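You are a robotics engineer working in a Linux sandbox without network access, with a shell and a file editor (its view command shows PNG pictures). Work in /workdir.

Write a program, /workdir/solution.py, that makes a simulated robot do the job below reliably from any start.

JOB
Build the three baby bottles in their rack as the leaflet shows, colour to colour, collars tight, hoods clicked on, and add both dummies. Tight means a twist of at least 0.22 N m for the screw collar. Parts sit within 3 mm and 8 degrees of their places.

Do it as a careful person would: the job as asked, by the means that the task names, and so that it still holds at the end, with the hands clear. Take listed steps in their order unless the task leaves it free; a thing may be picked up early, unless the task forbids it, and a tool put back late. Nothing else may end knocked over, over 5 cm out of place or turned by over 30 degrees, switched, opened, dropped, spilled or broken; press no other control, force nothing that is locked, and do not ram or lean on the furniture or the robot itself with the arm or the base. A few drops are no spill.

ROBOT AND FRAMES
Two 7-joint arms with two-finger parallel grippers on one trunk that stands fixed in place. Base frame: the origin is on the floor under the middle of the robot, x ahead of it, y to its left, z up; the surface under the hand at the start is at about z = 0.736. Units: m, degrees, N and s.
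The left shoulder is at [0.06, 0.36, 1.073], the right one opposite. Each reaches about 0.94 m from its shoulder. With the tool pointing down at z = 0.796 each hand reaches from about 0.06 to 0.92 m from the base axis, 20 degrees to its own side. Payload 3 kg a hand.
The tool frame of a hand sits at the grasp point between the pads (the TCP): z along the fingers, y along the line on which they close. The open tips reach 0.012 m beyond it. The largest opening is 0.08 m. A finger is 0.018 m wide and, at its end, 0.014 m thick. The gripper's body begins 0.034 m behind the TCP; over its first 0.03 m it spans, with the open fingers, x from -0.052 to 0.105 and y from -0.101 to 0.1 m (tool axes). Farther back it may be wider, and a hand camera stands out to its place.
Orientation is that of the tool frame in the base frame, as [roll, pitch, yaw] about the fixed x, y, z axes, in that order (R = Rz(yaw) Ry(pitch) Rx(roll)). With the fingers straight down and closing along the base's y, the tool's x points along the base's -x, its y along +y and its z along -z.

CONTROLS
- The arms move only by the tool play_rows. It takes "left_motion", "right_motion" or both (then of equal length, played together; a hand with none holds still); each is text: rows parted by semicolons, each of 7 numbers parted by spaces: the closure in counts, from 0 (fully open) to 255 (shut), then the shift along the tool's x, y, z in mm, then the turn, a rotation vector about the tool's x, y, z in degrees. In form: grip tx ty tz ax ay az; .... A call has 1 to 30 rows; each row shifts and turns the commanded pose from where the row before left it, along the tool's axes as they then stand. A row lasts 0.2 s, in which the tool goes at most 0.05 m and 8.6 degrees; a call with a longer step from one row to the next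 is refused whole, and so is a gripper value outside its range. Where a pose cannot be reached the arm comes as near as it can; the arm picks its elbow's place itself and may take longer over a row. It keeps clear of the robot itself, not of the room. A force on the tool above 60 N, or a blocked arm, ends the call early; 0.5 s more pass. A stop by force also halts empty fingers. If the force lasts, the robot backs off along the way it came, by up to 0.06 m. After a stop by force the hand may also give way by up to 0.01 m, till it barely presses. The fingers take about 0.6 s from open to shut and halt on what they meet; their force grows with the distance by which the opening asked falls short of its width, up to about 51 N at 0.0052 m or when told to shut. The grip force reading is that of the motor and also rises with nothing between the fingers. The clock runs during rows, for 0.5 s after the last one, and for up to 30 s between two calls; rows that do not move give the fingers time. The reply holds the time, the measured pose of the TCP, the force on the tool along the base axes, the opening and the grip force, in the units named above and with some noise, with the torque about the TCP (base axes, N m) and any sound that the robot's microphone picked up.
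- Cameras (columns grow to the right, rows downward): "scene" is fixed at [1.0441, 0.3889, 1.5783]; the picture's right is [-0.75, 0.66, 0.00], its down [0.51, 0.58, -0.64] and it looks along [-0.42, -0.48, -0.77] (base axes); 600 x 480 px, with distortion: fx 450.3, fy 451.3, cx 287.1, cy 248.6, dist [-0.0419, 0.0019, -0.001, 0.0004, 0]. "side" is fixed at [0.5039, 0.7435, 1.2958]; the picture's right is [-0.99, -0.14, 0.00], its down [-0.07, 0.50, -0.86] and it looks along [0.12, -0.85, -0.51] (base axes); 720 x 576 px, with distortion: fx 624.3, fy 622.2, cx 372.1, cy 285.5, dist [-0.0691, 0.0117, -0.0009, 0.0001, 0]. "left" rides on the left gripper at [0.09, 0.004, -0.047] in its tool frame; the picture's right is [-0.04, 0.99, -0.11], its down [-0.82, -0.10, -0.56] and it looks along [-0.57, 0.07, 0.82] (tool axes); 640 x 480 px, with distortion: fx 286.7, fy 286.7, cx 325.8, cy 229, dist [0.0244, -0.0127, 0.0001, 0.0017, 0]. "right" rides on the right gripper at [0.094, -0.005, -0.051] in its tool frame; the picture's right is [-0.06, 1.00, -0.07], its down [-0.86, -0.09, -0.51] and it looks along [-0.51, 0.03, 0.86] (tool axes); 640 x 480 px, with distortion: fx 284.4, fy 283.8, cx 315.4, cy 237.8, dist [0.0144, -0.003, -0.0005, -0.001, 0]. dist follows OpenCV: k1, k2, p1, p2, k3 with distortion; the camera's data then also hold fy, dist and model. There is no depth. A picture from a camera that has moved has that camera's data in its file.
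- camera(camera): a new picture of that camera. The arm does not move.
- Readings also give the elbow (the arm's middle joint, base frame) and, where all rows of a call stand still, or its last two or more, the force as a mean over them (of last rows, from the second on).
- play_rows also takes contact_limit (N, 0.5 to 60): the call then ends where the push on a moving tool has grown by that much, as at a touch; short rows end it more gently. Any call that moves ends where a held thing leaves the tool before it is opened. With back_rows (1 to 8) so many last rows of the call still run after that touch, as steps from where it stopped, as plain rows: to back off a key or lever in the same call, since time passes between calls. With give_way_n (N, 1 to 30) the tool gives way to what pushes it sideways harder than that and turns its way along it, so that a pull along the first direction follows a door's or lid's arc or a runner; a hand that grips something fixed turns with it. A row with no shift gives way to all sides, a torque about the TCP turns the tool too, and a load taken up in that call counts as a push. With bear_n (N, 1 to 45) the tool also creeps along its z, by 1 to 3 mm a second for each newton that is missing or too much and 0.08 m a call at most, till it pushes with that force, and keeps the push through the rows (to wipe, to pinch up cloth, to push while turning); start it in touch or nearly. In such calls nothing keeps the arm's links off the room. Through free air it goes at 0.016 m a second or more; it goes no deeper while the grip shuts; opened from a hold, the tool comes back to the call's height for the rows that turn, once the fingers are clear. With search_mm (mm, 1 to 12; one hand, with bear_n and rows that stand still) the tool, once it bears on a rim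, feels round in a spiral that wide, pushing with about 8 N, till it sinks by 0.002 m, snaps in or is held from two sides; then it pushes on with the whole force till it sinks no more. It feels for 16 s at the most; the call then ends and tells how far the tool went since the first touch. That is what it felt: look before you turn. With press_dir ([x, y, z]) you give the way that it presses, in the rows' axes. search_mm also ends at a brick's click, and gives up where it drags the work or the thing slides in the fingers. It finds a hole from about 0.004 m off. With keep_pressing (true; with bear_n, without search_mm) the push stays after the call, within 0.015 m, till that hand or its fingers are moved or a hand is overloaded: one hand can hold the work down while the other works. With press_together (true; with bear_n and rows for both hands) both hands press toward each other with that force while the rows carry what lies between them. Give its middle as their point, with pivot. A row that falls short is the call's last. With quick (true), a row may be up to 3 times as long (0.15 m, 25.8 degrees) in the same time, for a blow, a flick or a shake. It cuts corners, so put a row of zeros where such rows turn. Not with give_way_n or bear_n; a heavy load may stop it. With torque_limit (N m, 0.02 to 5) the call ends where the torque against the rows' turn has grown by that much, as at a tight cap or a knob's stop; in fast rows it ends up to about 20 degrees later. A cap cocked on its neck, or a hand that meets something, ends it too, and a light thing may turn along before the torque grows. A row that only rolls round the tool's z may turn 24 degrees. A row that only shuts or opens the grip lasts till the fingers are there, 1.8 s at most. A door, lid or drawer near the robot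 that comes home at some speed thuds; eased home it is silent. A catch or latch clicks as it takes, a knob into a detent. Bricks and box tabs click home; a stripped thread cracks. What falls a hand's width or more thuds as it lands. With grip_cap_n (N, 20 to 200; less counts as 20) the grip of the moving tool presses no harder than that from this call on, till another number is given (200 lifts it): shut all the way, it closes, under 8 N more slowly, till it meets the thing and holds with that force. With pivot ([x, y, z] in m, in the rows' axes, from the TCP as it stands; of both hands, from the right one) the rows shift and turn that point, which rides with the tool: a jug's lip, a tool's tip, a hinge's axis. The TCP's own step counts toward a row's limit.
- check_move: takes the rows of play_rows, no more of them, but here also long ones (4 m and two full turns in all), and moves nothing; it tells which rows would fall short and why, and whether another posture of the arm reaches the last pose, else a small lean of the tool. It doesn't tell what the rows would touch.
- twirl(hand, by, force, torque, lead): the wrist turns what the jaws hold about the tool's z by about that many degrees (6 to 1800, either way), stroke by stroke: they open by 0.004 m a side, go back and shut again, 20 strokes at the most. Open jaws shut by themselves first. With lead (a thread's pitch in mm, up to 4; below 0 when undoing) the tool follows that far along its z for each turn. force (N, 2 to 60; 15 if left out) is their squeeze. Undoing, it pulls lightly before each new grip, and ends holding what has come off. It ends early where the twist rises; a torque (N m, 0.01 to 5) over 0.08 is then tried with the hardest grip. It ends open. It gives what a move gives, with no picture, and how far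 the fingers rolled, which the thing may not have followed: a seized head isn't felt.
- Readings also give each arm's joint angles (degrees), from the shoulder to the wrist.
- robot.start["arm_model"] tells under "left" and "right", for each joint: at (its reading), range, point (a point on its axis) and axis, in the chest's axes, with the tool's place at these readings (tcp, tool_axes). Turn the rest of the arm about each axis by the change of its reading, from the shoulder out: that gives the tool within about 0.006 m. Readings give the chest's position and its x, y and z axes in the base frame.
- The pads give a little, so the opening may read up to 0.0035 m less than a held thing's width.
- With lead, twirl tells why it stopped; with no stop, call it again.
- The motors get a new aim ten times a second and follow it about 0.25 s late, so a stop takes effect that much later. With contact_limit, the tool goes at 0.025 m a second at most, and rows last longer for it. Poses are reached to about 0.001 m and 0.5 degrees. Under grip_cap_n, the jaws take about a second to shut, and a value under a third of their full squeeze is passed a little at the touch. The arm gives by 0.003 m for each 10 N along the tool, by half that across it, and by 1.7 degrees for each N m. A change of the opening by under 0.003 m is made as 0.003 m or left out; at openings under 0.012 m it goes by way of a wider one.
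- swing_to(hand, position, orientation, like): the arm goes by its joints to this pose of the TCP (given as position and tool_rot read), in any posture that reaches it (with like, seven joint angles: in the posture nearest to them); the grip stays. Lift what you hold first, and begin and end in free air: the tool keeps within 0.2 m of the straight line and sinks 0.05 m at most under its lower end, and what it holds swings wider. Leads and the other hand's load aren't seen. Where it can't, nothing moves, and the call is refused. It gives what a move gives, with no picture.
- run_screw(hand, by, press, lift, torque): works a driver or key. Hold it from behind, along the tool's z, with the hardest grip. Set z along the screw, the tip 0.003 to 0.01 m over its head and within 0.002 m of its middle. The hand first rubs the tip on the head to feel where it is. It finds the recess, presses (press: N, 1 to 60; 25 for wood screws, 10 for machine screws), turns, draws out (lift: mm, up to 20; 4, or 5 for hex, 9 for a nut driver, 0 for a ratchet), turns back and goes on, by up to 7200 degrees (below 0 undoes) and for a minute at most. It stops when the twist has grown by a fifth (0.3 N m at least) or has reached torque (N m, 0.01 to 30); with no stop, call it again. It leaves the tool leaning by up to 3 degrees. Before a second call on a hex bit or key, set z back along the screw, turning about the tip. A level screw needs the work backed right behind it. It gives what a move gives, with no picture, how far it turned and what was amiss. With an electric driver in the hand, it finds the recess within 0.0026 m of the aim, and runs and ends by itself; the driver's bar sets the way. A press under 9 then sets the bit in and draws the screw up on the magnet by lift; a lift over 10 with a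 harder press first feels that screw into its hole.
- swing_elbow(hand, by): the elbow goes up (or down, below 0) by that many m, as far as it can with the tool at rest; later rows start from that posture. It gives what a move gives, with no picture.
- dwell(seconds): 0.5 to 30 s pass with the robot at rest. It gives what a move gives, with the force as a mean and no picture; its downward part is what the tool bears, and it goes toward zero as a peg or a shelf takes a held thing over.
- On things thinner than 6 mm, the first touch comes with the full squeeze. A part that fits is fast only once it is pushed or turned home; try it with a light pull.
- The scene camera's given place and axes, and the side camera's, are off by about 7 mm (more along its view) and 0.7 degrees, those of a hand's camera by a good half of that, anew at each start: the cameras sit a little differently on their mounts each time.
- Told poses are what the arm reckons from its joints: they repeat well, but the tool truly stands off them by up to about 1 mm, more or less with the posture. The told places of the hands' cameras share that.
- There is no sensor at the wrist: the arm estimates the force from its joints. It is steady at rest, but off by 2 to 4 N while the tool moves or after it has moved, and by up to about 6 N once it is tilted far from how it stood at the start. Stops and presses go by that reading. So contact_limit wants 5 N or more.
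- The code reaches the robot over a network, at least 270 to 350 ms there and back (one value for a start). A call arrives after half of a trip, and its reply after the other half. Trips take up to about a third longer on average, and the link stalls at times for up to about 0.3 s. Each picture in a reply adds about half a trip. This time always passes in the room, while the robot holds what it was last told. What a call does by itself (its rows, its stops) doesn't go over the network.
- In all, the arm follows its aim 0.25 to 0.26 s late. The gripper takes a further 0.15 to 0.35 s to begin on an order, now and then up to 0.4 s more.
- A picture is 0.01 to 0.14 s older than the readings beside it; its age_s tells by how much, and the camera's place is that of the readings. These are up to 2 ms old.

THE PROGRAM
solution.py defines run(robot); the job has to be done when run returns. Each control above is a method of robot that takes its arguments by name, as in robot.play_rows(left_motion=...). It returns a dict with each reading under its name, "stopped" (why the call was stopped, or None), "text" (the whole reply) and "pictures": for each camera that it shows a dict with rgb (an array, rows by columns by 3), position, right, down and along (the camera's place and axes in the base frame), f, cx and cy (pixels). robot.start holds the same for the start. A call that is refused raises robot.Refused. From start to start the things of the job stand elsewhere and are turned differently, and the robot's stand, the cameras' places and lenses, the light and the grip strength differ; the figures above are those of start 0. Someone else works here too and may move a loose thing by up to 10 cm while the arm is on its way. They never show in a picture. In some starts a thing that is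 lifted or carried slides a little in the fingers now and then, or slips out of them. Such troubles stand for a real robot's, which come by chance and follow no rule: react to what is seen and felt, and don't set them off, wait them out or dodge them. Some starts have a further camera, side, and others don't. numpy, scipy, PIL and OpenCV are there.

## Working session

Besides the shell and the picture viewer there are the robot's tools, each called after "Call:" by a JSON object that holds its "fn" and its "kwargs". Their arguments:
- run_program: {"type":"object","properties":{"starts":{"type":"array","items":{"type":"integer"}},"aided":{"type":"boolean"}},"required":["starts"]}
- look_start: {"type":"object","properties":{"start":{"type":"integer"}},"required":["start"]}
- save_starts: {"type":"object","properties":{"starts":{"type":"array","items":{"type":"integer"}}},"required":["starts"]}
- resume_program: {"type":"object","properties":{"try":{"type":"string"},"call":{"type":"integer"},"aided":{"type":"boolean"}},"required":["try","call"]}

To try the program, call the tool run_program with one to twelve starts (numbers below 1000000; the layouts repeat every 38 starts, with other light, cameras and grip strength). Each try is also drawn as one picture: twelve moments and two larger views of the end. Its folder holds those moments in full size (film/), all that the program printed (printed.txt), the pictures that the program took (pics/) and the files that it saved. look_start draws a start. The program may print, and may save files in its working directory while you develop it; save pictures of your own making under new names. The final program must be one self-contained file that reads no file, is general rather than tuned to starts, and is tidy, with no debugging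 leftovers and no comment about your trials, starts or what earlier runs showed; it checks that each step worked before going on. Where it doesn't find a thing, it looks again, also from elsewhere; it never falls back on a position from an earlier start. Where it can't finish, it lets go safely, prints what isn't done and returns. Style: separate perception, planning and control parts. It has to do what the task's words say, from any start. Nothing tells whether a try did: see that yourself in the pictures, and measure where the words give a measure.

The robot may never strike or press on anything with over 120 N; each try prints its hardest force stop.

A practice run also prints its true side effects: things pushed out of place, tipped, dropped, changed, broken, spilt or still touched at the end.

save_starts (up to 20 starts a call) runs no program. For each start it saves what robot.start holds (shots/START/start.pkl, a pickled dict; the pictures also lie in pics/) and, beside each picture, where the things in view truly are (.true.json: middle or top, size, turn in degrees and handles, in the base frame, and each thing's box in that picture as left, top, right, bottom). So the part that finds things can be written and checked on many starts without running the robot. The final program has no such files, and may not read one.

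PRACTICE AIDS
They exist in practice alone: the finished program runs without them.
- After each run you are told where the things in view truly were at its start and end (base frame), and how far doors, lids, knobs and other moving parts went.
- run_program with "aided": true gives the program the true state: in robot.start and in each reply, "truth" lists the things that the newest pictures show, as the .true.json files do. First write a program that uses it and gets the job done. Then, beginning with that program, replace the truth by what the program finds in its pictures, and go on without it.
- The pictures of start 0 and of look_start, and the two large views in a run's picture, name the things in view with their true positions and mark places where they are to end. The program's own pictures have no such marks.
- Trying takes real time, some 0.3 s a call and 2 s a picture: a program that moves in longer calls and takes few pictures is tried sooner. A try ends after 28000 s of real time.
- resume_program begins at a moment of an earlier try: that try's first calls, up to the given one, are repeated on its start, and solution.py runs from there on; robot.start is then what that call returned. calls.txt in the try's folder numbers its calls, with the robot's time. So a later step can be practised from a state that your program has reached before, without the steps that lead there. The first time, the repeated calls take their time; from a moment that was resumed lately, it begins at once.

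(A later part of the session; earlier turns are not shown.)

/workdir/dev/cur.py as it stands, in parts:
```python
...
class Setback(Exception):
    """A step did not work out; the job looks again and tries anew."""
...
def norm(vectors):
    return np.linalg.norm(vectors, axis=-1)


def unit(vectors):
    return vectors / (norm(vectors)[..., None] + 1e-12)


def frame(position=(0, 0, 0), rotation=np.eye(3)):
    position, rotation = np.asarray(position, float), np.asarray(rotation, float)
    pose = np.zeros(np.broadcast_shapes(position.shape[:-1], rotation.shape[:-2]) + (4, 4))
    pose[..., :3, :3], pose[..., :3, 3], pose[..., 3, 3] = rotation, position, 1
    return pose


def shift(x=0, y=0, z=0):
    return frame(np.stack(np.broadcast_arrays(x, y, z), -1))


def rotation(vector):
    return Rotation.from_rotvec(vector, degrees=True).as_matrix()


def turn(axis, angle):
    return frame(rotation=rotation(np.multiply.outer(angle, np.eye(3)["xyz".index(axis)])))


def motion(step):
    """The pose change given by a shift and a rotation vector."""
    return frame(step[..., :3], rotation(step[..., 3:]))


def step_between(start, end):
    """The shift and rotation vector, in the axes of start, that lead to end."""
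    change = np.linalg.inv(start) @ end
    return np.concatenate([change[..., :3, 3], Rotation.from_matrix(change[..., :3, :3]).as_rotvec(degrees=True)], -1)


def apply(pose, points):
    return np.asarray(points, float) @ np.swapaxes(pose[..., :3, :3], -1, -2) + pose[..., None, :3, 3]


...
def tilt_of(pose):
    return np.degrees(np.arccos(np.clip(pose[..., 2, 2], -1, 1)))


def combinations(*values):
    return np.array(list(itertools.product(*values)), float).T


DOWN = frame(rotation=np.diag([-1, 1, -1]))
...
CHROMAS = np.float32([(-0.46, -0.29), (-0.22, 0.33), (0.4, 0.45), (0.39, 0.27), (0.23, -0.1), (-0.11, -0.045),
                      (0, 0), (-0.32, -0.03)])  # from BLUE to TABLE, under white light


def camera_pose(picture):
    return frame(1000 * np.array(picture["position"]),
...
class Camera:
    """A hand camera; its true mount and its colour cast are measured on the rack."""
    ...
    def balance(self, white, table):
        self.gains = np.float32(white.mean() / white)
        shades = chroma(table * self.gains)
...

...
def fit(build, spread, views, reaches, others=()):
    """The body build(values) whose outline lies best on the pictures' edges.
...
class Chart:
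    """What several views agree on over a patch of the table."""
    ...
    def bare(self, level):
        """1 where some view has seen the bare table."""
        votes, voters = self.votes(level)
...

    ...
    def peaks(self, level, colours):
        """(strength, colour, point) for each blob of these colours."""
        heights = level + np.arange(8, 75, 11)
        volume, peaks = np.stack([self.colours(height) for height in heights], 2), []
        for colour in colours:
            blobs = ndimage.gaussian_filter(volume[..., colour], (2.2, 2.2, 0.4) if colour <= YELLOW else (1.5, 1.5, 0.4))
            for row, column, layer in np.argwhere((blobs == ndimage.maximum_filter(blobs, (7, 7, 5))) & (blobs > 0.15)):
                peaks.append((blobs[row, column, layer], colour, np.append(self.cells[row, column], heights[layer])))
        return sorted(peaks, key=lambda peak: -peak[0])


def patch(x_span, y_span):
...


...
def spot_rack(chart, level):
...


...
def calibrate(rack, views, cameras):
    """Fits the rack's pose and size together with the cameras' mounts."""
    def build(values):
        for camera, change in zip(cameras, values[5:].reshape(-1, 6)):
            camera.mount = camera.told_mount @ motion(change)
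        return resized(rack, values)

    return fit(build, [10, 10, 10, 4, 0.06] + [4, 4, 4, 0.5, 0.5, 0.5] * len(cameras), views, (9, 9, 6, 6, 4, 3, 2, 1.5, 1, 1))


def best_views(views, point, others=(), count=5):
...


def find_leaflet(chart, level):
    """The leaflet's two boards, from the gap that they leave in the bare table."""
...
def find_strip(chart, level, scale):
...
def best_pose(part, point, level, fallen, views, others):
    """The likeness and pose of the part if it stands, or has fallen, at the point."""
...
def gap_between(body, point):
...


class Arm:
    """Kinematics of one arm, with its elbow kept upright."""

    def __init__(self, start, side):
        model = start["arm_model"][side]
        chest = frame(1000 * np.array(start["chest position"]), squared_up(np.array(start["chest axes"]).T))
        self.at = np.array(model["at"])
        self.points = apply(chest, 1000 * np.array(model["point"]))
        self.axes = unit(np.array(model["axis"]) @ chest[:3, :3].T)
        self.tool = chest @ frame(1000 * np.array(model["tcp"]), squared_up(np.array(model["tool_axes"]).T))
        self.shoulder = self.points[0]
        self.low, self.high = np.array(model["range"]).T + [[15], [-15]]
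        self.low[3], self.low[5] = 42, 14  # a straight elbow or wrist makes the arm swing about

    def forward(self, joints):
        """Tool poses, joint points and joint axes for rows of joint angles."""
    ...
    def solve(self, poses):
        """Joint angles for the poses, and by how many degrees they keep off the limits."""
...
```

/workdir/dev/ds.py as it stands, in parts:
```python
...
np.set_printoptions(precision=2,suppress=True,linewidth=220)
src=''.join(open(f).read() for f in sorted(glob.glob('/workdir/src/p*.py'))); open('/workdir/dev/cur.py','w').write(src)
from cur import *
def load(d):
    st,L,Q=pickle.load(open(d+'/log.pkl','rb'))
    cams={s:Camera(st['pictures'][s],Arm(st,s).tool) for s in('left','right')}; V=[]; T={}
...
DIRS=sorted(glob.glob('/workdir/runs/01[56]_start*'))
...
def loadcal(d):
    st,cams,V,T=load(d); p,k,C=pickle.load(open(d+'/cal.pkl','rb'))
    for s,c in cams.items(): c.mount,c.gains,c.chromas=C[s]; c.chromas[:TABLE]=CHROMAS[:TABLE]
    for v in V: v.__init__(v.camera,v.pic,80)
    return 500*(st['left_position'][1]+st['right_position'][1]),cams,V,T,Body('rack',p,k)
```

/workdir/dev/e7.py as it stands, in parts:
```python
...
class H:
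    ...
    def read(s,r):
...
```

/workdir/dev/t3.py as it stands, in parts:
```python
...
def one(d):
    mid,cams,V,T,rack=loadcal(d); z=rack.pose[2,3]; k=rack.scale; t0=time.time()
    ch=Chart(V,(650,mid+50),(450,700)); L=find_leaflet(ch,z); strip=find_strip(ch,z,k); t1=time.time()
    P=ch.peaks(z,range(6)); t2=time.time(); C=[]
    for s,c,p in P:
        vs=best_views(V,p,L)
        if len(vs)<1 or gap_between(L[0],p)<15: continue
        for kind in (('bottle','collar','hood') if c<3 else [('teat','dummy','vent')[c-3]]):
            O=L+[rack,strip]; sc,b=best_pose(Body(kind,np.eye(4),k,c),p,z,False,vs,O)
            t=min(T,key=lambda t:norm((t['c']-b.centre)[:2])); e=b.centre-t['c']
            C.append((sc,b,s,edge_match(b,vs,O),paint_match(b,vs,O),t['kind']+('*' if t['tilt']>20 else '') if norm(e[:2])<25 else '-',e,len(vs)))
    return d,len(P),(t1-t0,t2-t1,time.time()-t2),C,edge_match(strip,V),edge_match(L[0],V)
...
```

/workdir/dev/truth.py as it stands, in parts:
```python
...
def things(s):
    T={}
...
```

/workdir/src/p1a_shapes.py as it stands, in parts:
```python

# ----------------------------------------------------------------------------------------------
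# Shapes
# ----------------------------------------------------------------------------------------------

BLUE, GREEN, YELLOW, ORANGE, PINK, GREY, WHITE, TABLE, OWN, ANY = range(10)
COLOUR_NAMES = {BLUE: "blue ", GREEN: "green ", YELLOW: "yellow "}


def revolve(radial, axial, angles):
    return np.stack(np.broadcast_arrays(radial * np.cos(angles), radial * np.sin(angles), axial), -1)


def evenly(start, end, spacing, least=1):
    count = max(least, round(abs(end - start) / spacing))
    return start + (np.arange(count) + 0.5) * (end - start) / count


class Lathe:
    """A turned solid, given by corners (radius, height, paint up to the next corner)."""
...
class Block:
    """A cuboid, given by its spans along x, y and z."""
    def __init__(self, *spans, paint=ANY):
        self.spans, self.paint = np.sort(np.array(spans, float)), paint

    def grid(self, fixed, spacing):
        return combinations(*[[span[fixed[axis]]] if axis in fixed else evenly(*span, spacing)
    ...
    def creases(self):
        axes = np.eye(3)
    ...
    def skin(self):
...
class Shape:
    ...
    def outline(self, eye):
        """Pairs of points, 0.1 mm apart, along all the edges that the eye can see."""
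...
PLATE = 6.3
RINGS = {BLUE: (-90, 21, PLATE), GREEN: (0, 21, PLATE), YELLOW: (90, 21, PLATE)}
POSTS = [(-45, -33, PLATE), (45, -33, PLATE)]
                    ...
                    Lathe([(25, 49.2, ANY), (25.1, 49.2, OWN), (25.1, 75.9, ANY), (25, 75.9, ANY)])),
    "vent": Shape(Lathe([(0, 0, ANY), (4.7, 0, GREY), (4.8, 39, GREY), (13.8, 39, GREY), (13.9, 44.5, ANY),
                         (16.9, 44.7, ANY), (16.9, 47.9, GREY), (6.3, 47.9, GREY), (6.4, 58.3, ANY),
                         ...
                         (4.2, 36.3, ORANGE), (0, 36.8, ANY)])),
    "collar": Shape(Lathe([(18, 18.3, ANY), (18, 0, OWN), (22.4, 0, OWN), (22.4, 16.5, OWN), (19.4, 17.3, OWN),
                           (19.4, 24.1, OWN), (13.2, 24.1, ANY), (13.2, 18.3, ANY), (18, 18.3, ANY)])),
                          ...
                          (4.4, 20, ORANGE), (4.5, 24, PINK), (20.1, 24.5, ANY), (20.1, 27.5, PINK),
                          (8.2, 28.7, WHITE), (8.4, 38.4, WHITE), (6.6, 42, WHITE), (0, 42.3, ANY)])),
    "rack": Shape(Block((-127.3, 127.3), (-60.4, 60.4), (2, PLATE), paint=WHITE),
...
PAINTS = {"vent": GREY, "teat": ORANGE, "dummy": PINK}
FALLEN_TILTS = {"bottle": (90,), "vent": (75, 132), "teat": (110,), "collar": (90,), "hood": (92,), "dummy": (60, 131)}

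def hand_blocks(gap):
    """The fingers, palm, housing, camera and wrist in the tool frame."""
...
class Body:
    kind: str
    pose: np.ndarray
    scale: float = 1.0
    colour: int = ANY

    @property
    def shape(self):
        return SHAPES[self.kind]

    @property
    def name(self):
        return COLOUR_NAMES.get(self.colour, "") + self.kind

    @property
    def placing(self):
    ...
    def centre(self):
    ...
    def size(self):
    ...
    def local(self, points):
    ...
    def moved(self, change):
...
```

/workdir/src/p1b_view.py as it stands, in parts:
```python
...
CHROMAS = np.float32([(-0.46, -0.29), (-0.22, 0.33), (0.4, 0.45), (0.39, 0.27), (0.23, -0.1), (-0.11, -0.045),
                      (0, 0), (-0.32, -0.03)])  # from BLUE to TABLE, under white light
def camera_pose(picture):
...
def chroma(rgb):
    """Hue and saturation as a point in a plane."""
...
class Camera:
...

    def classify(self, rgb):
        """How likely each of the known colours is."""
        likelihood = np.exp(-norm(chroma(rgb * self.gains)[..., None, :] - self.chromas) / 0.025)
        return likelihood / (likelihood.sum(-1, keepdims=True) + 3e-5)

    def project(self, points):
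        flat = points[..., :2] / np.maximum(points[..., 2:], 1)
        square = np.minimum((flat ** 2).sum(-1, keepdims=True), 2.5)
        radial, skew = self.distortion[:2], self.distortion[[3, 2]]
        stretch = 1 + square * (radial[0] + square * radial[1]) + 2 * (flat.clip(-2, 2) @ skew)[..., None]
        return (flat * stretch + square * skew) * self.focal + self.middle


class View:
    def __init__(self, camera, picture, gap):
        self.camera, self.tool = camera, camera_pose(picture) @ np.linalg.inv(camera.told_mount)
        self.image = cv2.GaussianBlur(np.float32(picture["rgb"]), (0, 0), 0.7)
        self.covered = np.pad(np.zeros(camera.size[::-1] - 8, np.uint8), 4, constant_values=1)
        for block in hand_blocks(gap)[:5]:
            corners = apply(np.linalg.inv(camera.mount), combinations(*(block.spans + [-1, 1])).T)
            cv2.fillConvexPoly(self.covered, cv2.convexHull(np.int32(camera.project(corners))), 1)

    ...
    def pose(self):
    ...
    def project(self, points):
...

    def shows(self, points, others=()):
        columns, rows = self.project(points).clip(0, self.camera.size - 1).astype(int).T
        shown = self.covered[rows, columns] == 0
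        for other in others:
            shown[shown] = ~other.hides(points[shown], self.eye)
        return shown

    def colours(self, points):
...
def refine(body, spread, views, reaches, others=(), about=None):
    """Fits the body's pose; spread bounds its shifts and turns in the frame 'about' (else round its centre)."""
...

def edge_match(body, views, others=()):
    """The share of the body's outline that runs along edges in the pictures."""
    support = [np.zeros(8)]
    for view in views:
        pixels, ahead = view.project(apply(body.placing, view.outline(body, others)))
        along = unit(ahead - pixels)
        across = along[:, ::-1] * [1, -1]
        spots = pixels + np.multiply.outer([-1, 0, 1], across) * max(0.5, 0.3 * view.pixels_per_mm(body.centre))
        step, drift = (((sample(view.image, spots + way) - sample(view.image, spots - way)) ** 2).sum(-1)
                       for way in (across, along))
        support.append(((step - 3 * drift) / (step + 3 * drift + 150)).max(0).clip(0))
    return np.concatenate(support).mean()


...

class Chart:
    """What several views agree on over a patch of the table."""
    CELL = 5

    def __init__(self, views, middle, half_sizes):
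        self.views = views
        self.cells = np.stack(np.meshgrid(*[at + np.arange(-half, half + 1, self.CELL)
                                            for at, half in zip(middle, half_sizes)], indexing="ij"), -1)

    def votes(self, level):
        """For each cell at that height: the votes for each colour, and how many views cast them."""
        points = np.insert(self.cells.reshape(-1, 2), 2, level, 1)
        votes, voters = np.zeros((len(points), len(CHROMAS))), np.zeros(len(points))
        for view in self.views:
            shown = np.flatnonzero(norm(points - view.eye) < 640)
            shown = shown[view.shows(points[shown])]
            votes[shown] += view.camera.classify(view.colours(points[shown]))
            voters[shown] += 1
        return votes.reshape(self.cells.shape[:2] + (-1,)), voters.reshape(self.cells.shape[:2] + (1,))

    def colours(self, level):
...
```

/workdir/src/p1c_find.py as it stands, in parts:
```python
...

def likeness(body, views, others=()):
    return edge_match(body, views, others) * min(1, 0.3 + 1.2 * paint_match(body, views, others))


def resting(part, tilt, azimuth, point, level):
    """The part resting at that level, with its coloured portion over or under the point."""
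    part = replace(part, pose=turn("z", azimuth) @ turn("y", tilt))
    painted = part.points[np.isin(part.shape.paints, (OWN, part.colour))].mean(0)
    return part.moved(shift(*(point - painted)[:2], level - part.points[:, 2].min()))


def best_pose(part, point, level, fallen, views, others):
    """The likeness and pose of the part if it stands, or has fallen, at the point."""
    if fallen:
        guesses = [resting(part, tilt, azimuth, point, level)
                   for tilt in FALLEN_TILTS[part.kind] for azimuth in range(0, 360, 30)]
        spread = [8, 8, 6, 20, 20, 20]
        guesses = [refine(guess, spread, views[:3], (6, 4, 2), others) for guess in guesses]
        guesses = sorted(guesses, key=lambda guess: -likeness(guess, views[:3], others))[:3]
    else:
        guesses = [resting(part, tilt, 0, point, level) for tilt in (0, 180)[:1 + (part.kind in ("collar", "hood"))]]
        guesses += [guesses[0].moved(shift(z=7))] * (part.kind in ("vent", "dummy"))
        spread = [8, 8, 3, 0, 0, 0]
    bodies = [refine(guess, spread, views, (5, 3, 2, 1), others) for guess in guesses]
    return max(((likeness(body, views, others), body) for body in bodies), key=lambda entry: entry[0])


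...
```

View /workdir/pics/m.png

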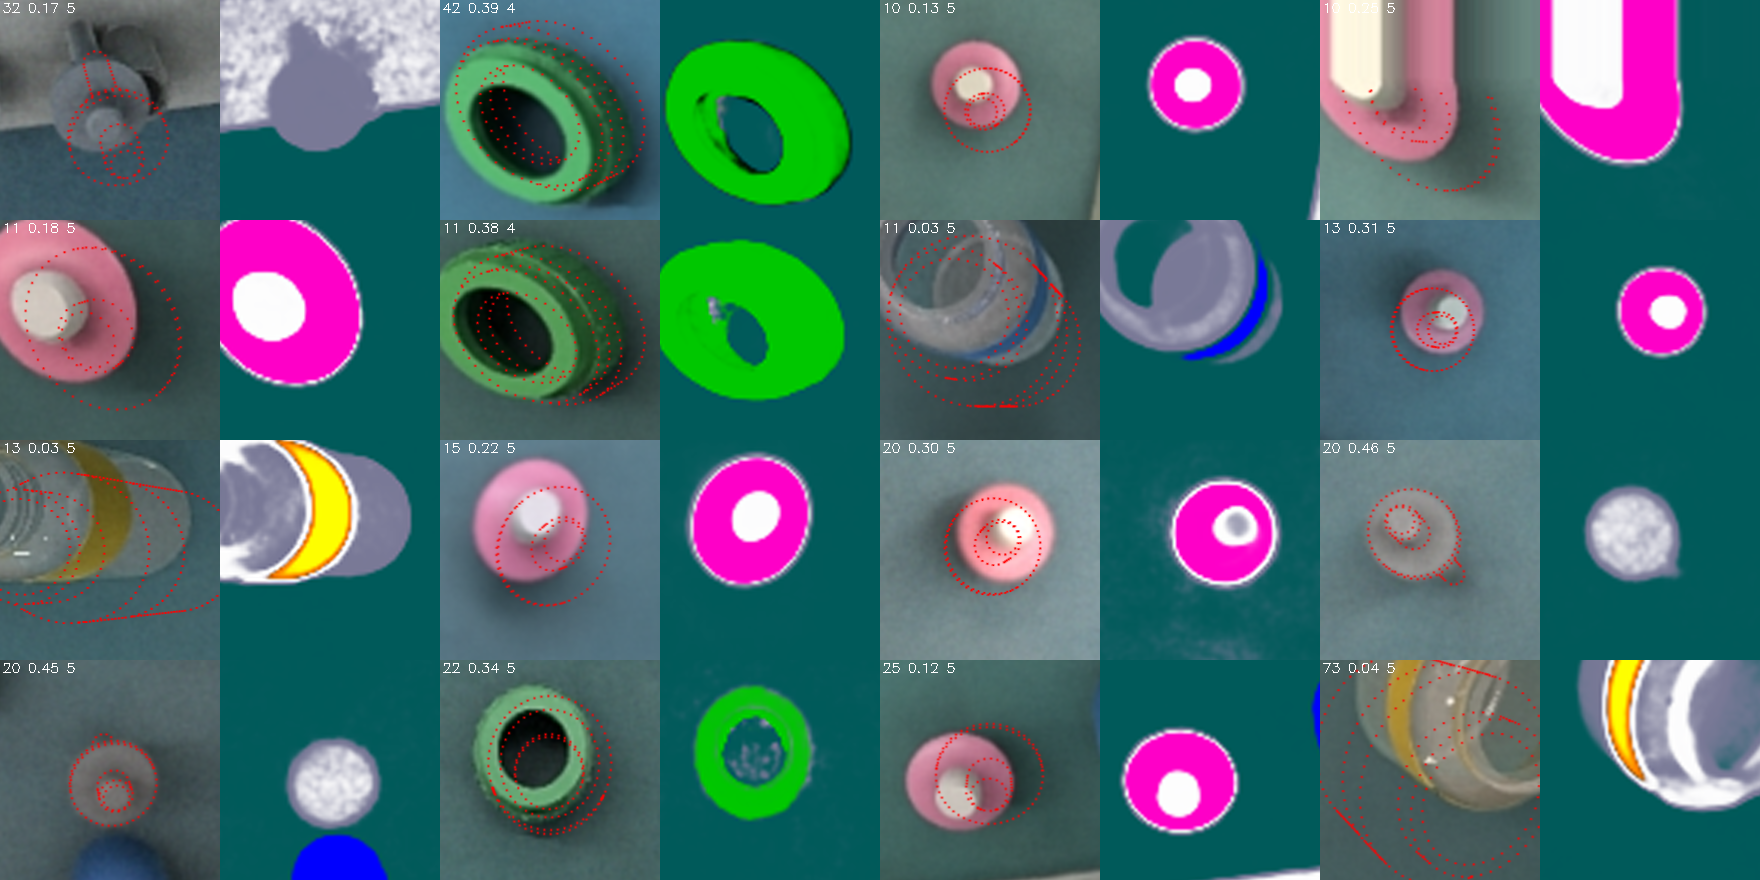

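```bash
cd /workdir/src && python3 - <<'E'
s=open('p1a_shapes.py').read()
s=s.replace("BLUE, GREEN, YELLOW, ORANGE, PINK, GREY, WHITE, TABLE, OWN, ANY = range(10)","BLUE, GREEN, YELLOW, ORANGE, PINK, GREY, WHITE, TABLE, PALE, DARK, OWN, ANY = range(12)")
a=s.index('    "vent": Shape('); b=s.index('    "teat"')
s=s[:a]+s[a:b].replace('GREY','PALE')+s[b:]
a=s.index('    "collar": Shape('); b=s.index('    "dummy"')
s=s[:a]+'''    "collar": Shape(Lathe([(0, 0, DARK), (18, 0.1, ANY), (18, 0, OWN), (22.4, 0, OWN), (22.4, 16.5, OWN),
                           (19.4, 17.3, OWN), (19.4, 24.1, OWN), (13.2, 24.1, ANY), (13.2, 24, DARK), (0, 24, ANY)])),
    "hood": Shape(Lathe([(0, 0, DARK), (19.7, 0.1, ANY), (19.7, 0, OWN), (22.4, 0, OWN), (22.4, 16.6, OWN),
                         (20.5, 30.1, OWN), (15, 37.3, OWN), (0, 37.3, ANY)])),
'''+s[b:]
s=s.replace("(8.2, 28.7, WHITE), (8.4, 38.4, WHITE), (6.6, 42, WHITE)","(8.2, 28.7, PALE), (8.4, 38.4, PALE), (6.6, 42, PALE)")
open('p1a_shapes.py','w').write(s)

s=open('p1b_view.py').read()
a=s.index('    def classify('); b=s.index('    def project(self, points):\n        flat')
s=s[:a]+'''    def classify(self, image):
        """For each pixel, how likely each colour from BLUE to DARK is, from 0 to 255."""
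        steps = np.arange(-100, 101) / 100
        likelihood = np.exp(-norm(combinations(steps, steps).T[:, None] - self.chromas) / 0.025)
        chances = likelihood / (likelihood.sum(1, keepdims=True) + 3e-5)
        chances = np.column_stack([chances, chances[:, GREY] + chances[:, WHITE]]).reshape(201, 201, -1)
        shade, value = np.int32(100.5 + 100 * chroma(image * self.gains)), image.max(-1)
        dark = (2.5 - 4 * value / np.median(value)).clip(0, 1)
        return np.dstack([np.uint8(255 * chances)[shade[..., 0], shade[..., 1]], np.uint8(255 * dark)])

'''+s[b:]
a=s.index('class View:'); b=s.index('    @property\n    def pose(self):')
s=s[:a]+'''def edge_layers(image):
    """For each pixel, how clearly an edge runs in each of twelve directions, from 0 to 255."""
    right, down = (cv2.Sobel(image, -1, *order, scale=0.25) for order in ((1, 0), (0, 1)))
    xx, xy, yy = (product.sum(-1) for product in (right * right, right * down, down * down))
    layers = []
    for cosine, sine in np.float32(revolve(1, 0, np.arange(12) * np.pi / 12)[:, :2]):
        along = xx * cosine ** 2 + 2 * xy * cosine * sine + yy * sine ** 2
        layers.append(np.uint8(255 * ((xx + yy - 4 * along) / (xx + yy + 2 * along + 150)).clip(0, 1)))
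    return np.dstack(layers)


class View:
    def __init__(self, camera, picture, gap):
        self.camera, self.gap = camera, gap
        self.tool = camera_pose(picture) @ np.linalg.inv(camera.told_mount)
        self.image = cv2.GaussianBlur(np.float32(picture["rgb"]), (0, 0), 0.7)
        self.edges = edge_layers(self.image)
        self.develop()

    def develop(self):
        """Works out what depends on the camera's calibration: the colours, and what the fingers cover."""
        self.paints = self.camera.classify(self.image)
        self.covered = np.pad(np.zeros(self.camera.size[::-1] - 8, np.uint8), 4, constant_values=1)
        for block in hand_blocks(self.gap)[:5]:
            corners = apply(np.linalg.inv(self.camera.mount), combinations(*(block.spans + [-1, 1])).T)
            cv2.fillConvexPoly(self.covered, cv2.convexHull(np.int32(self.camera.project(corners))), 1)

'''+s[b:]
s=s.replace('''        columns, rows = self.project(points).clip(0, self.camera.size - 1).astype(int).T
        shown = self.covered[rows, columns] == 0
''','''        shown = self.covered[self.cells(self.project(points))] == 0
''')
s=s.replace('''    def shows(self''','''    def cells(self, pixels):
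        cells = (pixels + 0.5).clip(0, self.camera.size - 1).astype(int)
        return cells[..., 1], cells[..., 0]

    def shows(self''')
a=s.index('def edge_match('); b=s.index('class Chart:')
s=s[:a]+'''def edge_match(body, views, others=(), shifts=np.zeros(3)):
    """The share of the body's outline that runs along edges in the pictures."""
    right, total = 0, 8
    for view in views:
        pixels, ahead = view.project(apply(body.placing, view.outline(body, others)))
        directions = np.round(np.arctan2(*(ahead - pixels).T[::-1]) * 12 / np.pi).astype(int) % 12
        slide = view.project(body.centre + shifts) - view.project(body.centre)
        right += view.edges[(*view.cells(pixels + slide[..., None, :]), directions)].sum(-1) / 255
        total += len(pixels)
    return right / total


def paint_match(body, views, others=(), shifts=np.zeros(3)):
    """The share of the body's visible skin that has its proper colour; small patches count for more."""
    right, total, points = 0, 1e-6, body.points
    paints = np.where(body.shape.paints == OWN, body.colour, body.shape.paints)
    for view in views:
        facing = (body.shape.normals * unit(body.local(view.eye) - body.shape.points)).sum(1)
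        seen = np.flatnonzero((facing > 0.1) & (paints != ANY))
        seen = seen[view.shows(points[seen], [body, *others])]
        weights = facing[seen] / np.sqrt(np.bincount(paints[seen], facing[seen])[paints[seen]] + 3)
        slide = view.project(body.centre + shifts) - view.project(body.centre)
        right += view.paints[(*view.cells(view.project(points[seen]) + slide[..., None, :]), paints[seen])] @ weights
        total += 255 * weights.sum()
    return right / total


def likeness(body, views, others=(), shifts=np.zeros(3)):
    return edge_match(body, views, others, shifts) * paint_match(body, views, others, shifts)


def slid(body, distance, views, others=()):
    """The likeness and the body after it is slid over the table to where it matches best."""
    steps = np.arange(-distance, distance + 0.1, 2)
    shifts = combinations(steps, steps, [0]).T
    scores = likeness(body, views, others, shifts)
    return scores.max(), body.moved(frame(shifts[scores.argmax()]))


'''+s[b:]
s=s.replace("votes[shown] += view.camera.classify(view.colours(points[shown]))","votes[shown] += view.paints[view.cells(view.project(points[shown]))] / 255").replace("np.zeros((len(points), len(CHROMAS)))","np.zeros((len(points), DARK + 1))")
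open('p1b_view.py','w').write(s)

s=open('p1c_find.py').read()
a=s.index('def likeness('); b=s.index('def resting')
s=s[:a]+s[b:]
s=s.replace("(OWN, part.colour))]","(OWN, PALE, part.colour))]")
a=s.index('    if fallen:'); b=s.index('    bodies = [refine')
s=s[:a]+'''    if fallen:
        guesses = [resting(part, tilt, azimuth, point, level)
                   for tilt in FALLEN_TILTS[part.kind] for azimuth in range(0, 360, 15)]
    else:
        guesses = [resting(part, tilt, 0, point, level) for tilt in (0, 180)[:1 + (part.kind in ("collar", "hood"))]]
        guesses += [guesses[0].moved(shift(z=PLATE))]
    ranked = sorted((slid(guess, 28 if part.kind == "bottle" else 18, views, others) for guess in guesses),
                    key=lambda entry: -entry[0])
    spread = [5, 5, 4, 12, 12, 12] if fallen else [5, 5, 2, 0, 0, 0]
'''+s[b:]
s=s.replace("[refine(guess, spread, views, (5, 3, 2, 1), others) for guess in guesses]","[ranked[0][1]] + [refine(guess, spread, views, (3, 2, 1), others)\n                               for score, guess in ranked[:3] if score > max(0.12, 0.75 * ranked[0][0])]")
open('p1c_find.py','w').write(s)
E
cd ../dev; sed -i 's/v.__init__(v.camera,v.pic,80)/v.develop()/' ds.py; sed -i 's/if len(vs)<1 or gap_between(L\[0\],p)<15: continue/if len(vs)<1 or gap_between(L[0],p)<15 or s<.22 or gap_between(rack,p)<10: continue/' t3.py; sed -i 's/    for d,n,t,C,a,b in R: print(d\[-7:\].*/    print([(len(C),np.round(t,1)) for d,n,t,C,a,b in R][:3])/' t3.py
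export OMP_NUM_THREADS=1 OPENBLAS_NUM_THREADS=1; time python3 t3.py
```

```text
[(70, array([1.3, 1. , 6. ])), (97, array([1.3, 0.9, 6.6])), (77, array([1.2, 0.8, 6.1]))]

 bottle 51 med 0.56 minpeak 0.24 [ 0.02 -0.02  1.43] [3.12 3.42 1.01]
  low  32:0.05(s0.38 p0.44 bot) 80:0.08(s0.27 p0.51 bot) 73:0.13(s0.31 p0.59 bot) 35:0.14(s0.24 p0.57 bot) 73:0.42(s0.35 p0.83 bot) t0:0.42(s0.40 p0.67 bot)
  false 22:0.13(s0.87 p0.68 hoo) 11:0.13(s0.90 p0.50 -) 42:0.13(s0.43 p0.42 rac) t0:0.13(s0.86 p0.76 hoo) 15:0.12(s0.79 p0.73 hoo) t2:0.11(s0.75 p0.69 col)

 vent 46 med 0.50 minpeak 0.47 [-0.13  0.07  1.13] [0.85 3.48 1.19]
  low  32:0.10(s0.74 p0.79 ven) 13:0.35(s0.90 p1.00 ven) 20:0.39(s0.47 p0.88 ven) t4:0.43(s0.84 p0.84 ven) 35:0.43(s0.83 p0.88 ven) t4:0.44(s0.89 p0.87 ven)
  false 35:0.21(s0.77 p0.89 bot) 80:0.21(s0.65 p0.92 bot) 80:0.20(s0.46 p0.92 bot) 80:0.20(s0.40 p0.92 bot) 10:0.20(s0.29 p0.85 -) t4:0.20(s0.29 p0.87 -)

 teat 45 med 0.57 minpeak 0.70 [-0.22 -0.09  0.57] [0.51 0.61 0.5 ]
  low  t4:0.38(s0.70 p0.80 tea) 20:0.39(s0.83 p0.83 tea) 42:0.47(s0.79 p0.92 tea) t0:0.49(s0.73 p0.83 tea) t0:0.50(s0.74 p0.86 tea) 10:0.50(s0.78 p0.94 tea)
  false 10:0.11(s0.37 p0.40 -) 10:0.10(s0.37 p0.28 -) 20:0.09(s0.29 p0.22 -) 20:0.08(s0.30 p0.29 -) t2:0.08(s0.36 p0.68 -) 13:0.08(s0.29 p0.33 -)

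 collar 30 med 0.59 minpeak 0.54 [ 0.01 -0.14  0.29] [0.84 0.53 1.08]
  low  32:0.40(s0.71 p0.74 col) 32:0.43(s0.60 p0.85 col) 35:0.50(s0.60 p0.84 col) 73:0.50(s0.72 p0.85 col) 35:0.53(s0.64 p0.86 col) t4:0.53(s0.73 p0.84 col)
  false 22:0.23(s0.90 p0.57 hoo) 25:0.23(s0.85 p0.56 hoo) 42:0.22(s0.84 p0.61 hoo) 11:0.21(s0.88 p0.58 hoo) 73:0.21(s0.85 p0.57 hoo) t0:0.21(s0.86 p0.57 hoo)

 hood 30 med 0.58 minpeak 0.77 [-0.13  0.06 -0.68] [0.74 0.57 0.75]
  low  35:0.44(s0.85 p0.95 hoo) 13:0.46(s0.83 p0.87 hoo) t2:0.47(s0.81 p0.79 hoo) 20:0.50(s0.90 p0.97 hoo) 80:0.50(s0.91 p0.99 hoo) t2:0.50(s0.88 p0.94 hoo)
  false t2:0.40(s0.75 p0.82 col) 73:0.40(s0.58 p0.75 col) 80:0.40(s0.75 p0.85 col) t4:0.39(s0.73 p0.80 col) t0:0.38(s0.73 p0.77 col) 13:0.37(s0.76 p0.78 col)

 dummy 23 med 0.66 minpeak 0.62 [-0.06 -0.2   0.63] [0.77 0.7  0.85]
  low  42:0.57(s0.67 p0.82 dum) t0:0.57(s0.67 p0.84 dum) 15:0.58(s0.65 p0.87 dum) 25:0.59(s0.63 p0.84 dum) 20:0.59(s0.72 p0.86 dum) 35:0.60(s0.64 p0.88 dum)
  false 42:0.14(s0.71 p0.45 dum) 80:0.14(s0.70 p0.44 dum) 15:0.07(s0.41 p0.50 dum) 35:0.07(s0.39 p0.41 dum) t2:0.06(s0.24 p0.45 -) t2:0.06(s0.31 p0.49 -)
real	1m29.819s
user	2m43.782s
sys	0m1.230s
```

```bash
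cd /workdir/src && cat >> p1c_find.py <<'E'


def levelled(body):
    """The same turned part, spun about its axis until its y axis is level."""
    axis, tilt = body.pose[:3, 2], tilt_of(body.pose)
    azimuth = np.degrees(np.arctan2(axis[1], axis[0])) if 1 < tilt < 179 else 0
    return replace(body, pose=frame(body.pose[:3, 3]) @ turn("z", azimuth) @ turn("y", tilt))


def find_parts(wanted, chart, level, known):
    """Those of the wanted parts that the chart's views show, beside the known things."""
    wanted, found = list(wanted), []
    peaks = chart.peaks(level, {part.colour for part in wanted})
    for fallen in (False, True):
        others, matches = known + found, []
        sorts = {(part.kind, part.colour): part for part in wanted}.values()
        for part in sorts:
            points = [point for _, colour, point in peaks if colour == part.colour and all(
                gap_between(other, point) > 11 for other in others if other.kind not in ("strip", "rack"))]
            for point in points[:6 if fallen else 16]:
                views = best_views(chart.views, point, [other for other in others if other.kind == "leaflet"])
                if len(views) > 1:
                    matches.append(best_pose(part, point, level, fallen, views, others))
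        for score, body in sorted(matches, key=lambda match: -match[0]):
            same = [part for part in wanted if part.name == body.name]
            if same and score > CONVINCING and all(norm(body.centre - other.centre) > 25 for other in found):
                wanted.remove(same[0])
                found.append(levelled(body))
                note("found", body.name, body.centre, tilt_of(body.pose), score)  # dev
    return found


def find_walls(chart, level):
    """Points on the walls that may rise behind the table's far and left edges."""
    patches, _ = ndimage.label(ndimage.binary_opening(chart.bare(level) > 0.5, iterations=2))
    table = chart.cells[patches == np.bincount(patches[patches > 0]).argmax()]
    corners = cv2.convexHull(np.float32(table))[:, 0]
    return np.array([(*(start + share * (end - start)), level + height)
                     for start, end in zip(corners, np.roll(corners, -1, 0)) if unit(end - start) @ [-1, 1] > 0.3
                     for share in evenly(0, 1, 30 / norm(end - start)) for height in range(15, 600, 30)])


@dataclass(eq=False)
class Step:
    """One part to add: its place on the rack and the steps that it rests on."""
    kind: str
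    colour: int
    spot: tuple
    below: list
    label: str
    placed: bool = False
    done: bool = False


def leaflet_steps():
    steps = []
    for kind in ("bottle", "vent", "teat", "collar", "hood"):
        for colour, spot in RINGS.items():
            steps.append(Step(kind, PAINTS.get(kind, colour), spot, [step for step in steps if step.spot == spot],
                              f"the {kind} at the {COLOUR_NAMES[colour]}ring"))
    return steps + [Step("dummy", PINK, spot, [], f"dummy {number}") for number, spot in enumerate(POSTS, 1)]


class Scene:
    """What is where, as far as the pictures have shown it."""

    def __init__(self, middle):
        self.middle, self.level = middle, TABLE_LEVEL
        self.steps, self.rack, self.leaflet, self.strip, self.loose = leaflet_steps(), None, [], None, []
        self.walls, self.free_spots = np.zeros((0, 3)), np.zeros((0, 2))

    def seat(self, step):
        """The step's part as it sits once it is in place."""
        height = THREAD_START if step.kind == "collar" and not step.done else SEAT_HEIGHTS[step.kind]
        place = apply(self.rack.placing, [(*step.spot[:2], height)])[0]
        return Body(step.kind, frame(place), self.rack.scale, step.colour)

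    def built(self, but=()):
        return [self.seat(step) for step in self.steps if step.placed and step not in but]

    def bodies(self, but=()):
        bodies = [self.rack, self.strip, *self.leaflet, *self.loose]
        return [body for body in bodies if body and body not in but] + self.built(but)

    def missing(self):
        parts = [self.seat(step) for step in self.steps if not step.placed]
        for body in self.loose:
            parts.remove(next(part for part in parts if part.name == body.name))
        return parts

    def chart(self, views):
        return Chart(views, (660, self.middle + 40), (480, 740))

    def find_rack(self, views):
        """Balances the cameras' colours and finds the rack and the leaflet; tells whether the rack is there."""
        cameras = list(dict.fromkeys(view.camera for view in views))
        table = patch((450, 900), (-400, 450))[::3] + [0, self.middle, self.level]
        for camera in cameras:
            shades = np.vstack([view.colours(table[view.shows(table)]) for view in views if view.camera is camera])
            camera.balance(np.median(shades[shades.min(1) >= np.percentile(shades.min(1), 88)], 0), shades)
        for view in views:
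            view.develop()
        chart = self.chart(views)
        rack = calibrate(spot_rack(chart, self.level), views, cameras)
        note("rack", rack.centre, rack.scale, likeness(rack, best_views(views, rack.centre)))  # dev
        if likeness(rack, best_views(views, rack.centre)) < CONVINCING:
            return False
        self.rack, self.level = rack, rack.pose[2, 3]
        self.leaflet, self.walls = find_leaflet(chart, self.level), find_walls(chart, self.level)
        return True

    def take_stock(self, views):
        """Calibrates the cameras for good and finds all the other things."""
        self.rack = calibrate(self.rack, views, list(dict.fromkeys(view.camera for view in views)))
        self.level = self.rack.pose[2, 3]
        for view in views:
            view.develop()
        chart = self.chart(views)
        self.strip = find_strip(chart, self.level, self.rack.scale)
        inland = ndimage.binary_erosion(ndimage.binary_fill_holes(chart.bare(self.level) > 0.5), iterations=20)
        self.free_spots = chart.cells[::4, ::4][inland[::4, ::4]]
        self.loose = find_parts(self.missing(), chart, self.level, self.bodies())

    def update(self, views):
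        """Forgets what these views don't bear out, and seeks all that is missing in them."""
        chart = self.chart(views)
        if len(best_views(views, self.rack.centre)) > 1 and not self.track_rack(views):
            before = self.rack
            self.rack = replace(spot_rack(chart, self.level), scale=before.scale)
            if not self.track_rack(views):
                self.rack = before
        for part in list(self.loose):
            showing = best_views(views, part.centre, self.bodies(but=[part]))
            if len(showing) > 1:
                self.track(part, showing)
        self.loose += find_parts(self.missing(), chart, self.level, self.bodies())

    def track_rack(self, views, held=()):
        others = [*self.bodies(but=[self.rack]), *held]
        rack = refine(self.rack, [8, 8, 1, 0, 0, 4], views, (8, 5, 3, 1.5, 0.7, 0.7), others)
        note(" rack", step_between(self.rack.pose, rack.pose)[[0, 1, 2, 5]], likeness(rack, views, others))  # dev
        if likeness(rack, views, others) < CONVINCING:
            return False
        self.rack = rack
        return True

    def track(self, part, views):
        """The loose part as these views show it; if they don't, it is forgotten."""
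        self.loose.remove(part)
        others, swing = self.bodies(), 8 * (1 < tilt_of(part.pose) < 179)
        seen = refine(part, [5, 5, 1, swing, swing, swing], views, (4, 2, 1, 0.5), others)
        note(" track", part.name, seen.centre - part.centre, tilt_of(seen.pose), likeness(seen, views, others))  # dev
        if likeness(seen, views, others) < CONVINCING:
            return None
        self.loose.append(levelled(seen))
        return self.loose[-1]

    def held(self, part, view):
        """The part as it really lies between the fingers, or None."""
        guesses = [part.moved(view.tool @ turn("y", swing) @ np.linalg.inv(view.tool) @ shift(z=-sag))
                   for sag in (0, 5, 10, -5) for swing in (0, -15, 15)]
        best, seen = 0, None
        for guess in guesses:
            body = refine(guess, [4, 2, 4, 3, 12, 3], [view], (4, 2.5, 1.5, 0.8, 0.4), about=view.tool)
            score = likeness(body, [view])
            if score > best:
                best, seen = score, body
            if best > 0.5:
                break
        note(" held", part.name, (seen.centre - part.centre) @ view.tool[:3, :3], np.degrees(seen.pose[:3, 2] - part.pose[:3, 2]) @ view.tool[:3, :2], best, edge_match(seen, [view]))  # dev
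        return seen if best > 0.2 else None

    def aim(self, step, view, held=()):
        """Where the step's part belongs, going by the rack and by the part that it fits on; else None."""
        if not self.track_rack([view], held):
            return None
        seat = self.seat(step)
        if not step.below:
            return seat
        guide = next(lower for lower in step.below if lower.kind == GUIDES[step.kind])
        expected, others = self.seat(guide), [*self.bodies(but=[guide]), *held]
        seen = refine(expected, [1, 1, 0, 0, 0, 0], [view], (2, 1, 0.5), others)
        note(" aim", guide.kind, (seen.centre - expected.centre) @ view.tool[:3, :3], likeness(seen, [view], others))  # dev
        return seat.moved(frame(seen.centre - expected.centre)) if likeness(seen, [view], others) > 0.15 else None

    def sighting(self, step, views):
        """The step's part as it is seen on or near its seat, or None."""
        seat, others = self.seat(step), self.bodies(but=[step])
        bodies = [refine(seat.moved(shift(z=rise)), [3, 3, 3, 6, 6, 0], views, (3, 2, 1, 0.5), others) for rise in (0, 6)]
        seen = max(bodies, key=lambda body: likeness(body, views, others))
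        note(" sight", seat.name, seen.centre - seat.centre, tilt_of(seen.pose), likeness(seen, views, others))  # dev
        return levelled(seen) if likeness(seen, views, others) > 0.2 else None
E
python3 - <<'E'
s=open('p1b_view.py').read()
s=s.replace('''# from BLUE to TABLE, under white light
''','''# from BLUE to TABLE, under white light
CONVINCING = 0.28  # the likeness from which a thing counts as seen
TABLE_LEVEL = 738  # only a first guess; the rack tells the true height
''')
s=s.replace('''    return fit(build, [10, 10, 10, 4, 0.06] + [4, 4, 4, 0.5, 0.5, 0.5] * len(cameras), views, (9, 9, 6, 6, 4, 3, 2, 1.5, 1, 1))''','''    return fit(build, [10, 10, 10, 4, 0.06] + [4, 4, 6, 0.5, 0.5, 0.5] * len(cameras),
               [view for view in views if norm(view.eye - rack.centre) < 540], (9, 9, 6, 6, 4, 3, 2, 1.5, 1, 1))''')
s=s.replace("& (blobs > 0.15)","& (blobs > 0.18)")
open('p1b_view.py','w').write(s)
s=open('p1a_shapes.py').read()
s=s.replace('''FALLEN_TILTS =''','''SEAT_HEIGHTS = {"bottle": PLATE, "vent": 66.2, "teat": 114.3, "collar": 99.2, "hood": 117, "dummy": 9.8}
THREAD_START = 105.5
GUIDES = {"vent": "bottle", "teat": "vent", "collar": "bottle", "hood": "collar"}  # what each part centres on
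FALLEN_TILTS =''')
s=s.replace('''        self.spans, self.paint = np.sort(np.array(spans, float)), paint
''','''        self.spans, self.paint = np.sort(np.array(spans, float)), paint
        self.corners = combinations(*self.spans).T
''')
open('p1a_shapes.py','w').write(s)
s=open('p2a_arm.py').read()
s=s.replace('''

class Arm:''','''

# ----------------------------------------------------------------------------------------------
# Planning
# ----------------------------------------------------------------------------------------------

HOVER = 55
TOP_GRIPS = {"bottle": (91, 35.2), "vent": (49, 12.7), "teat": (3.3, 25.2), "collar": (9.5, 44.8),
             "hood": (7, 44.8), "dummy": (30, 16.6)}  # how far down the finger tips go, and the width there
SIDE_GRIPS = {"bottle": (50, 50), "vent": (45, 33.8), "teat": (4, 34.6), "collar": (9, 44.8),
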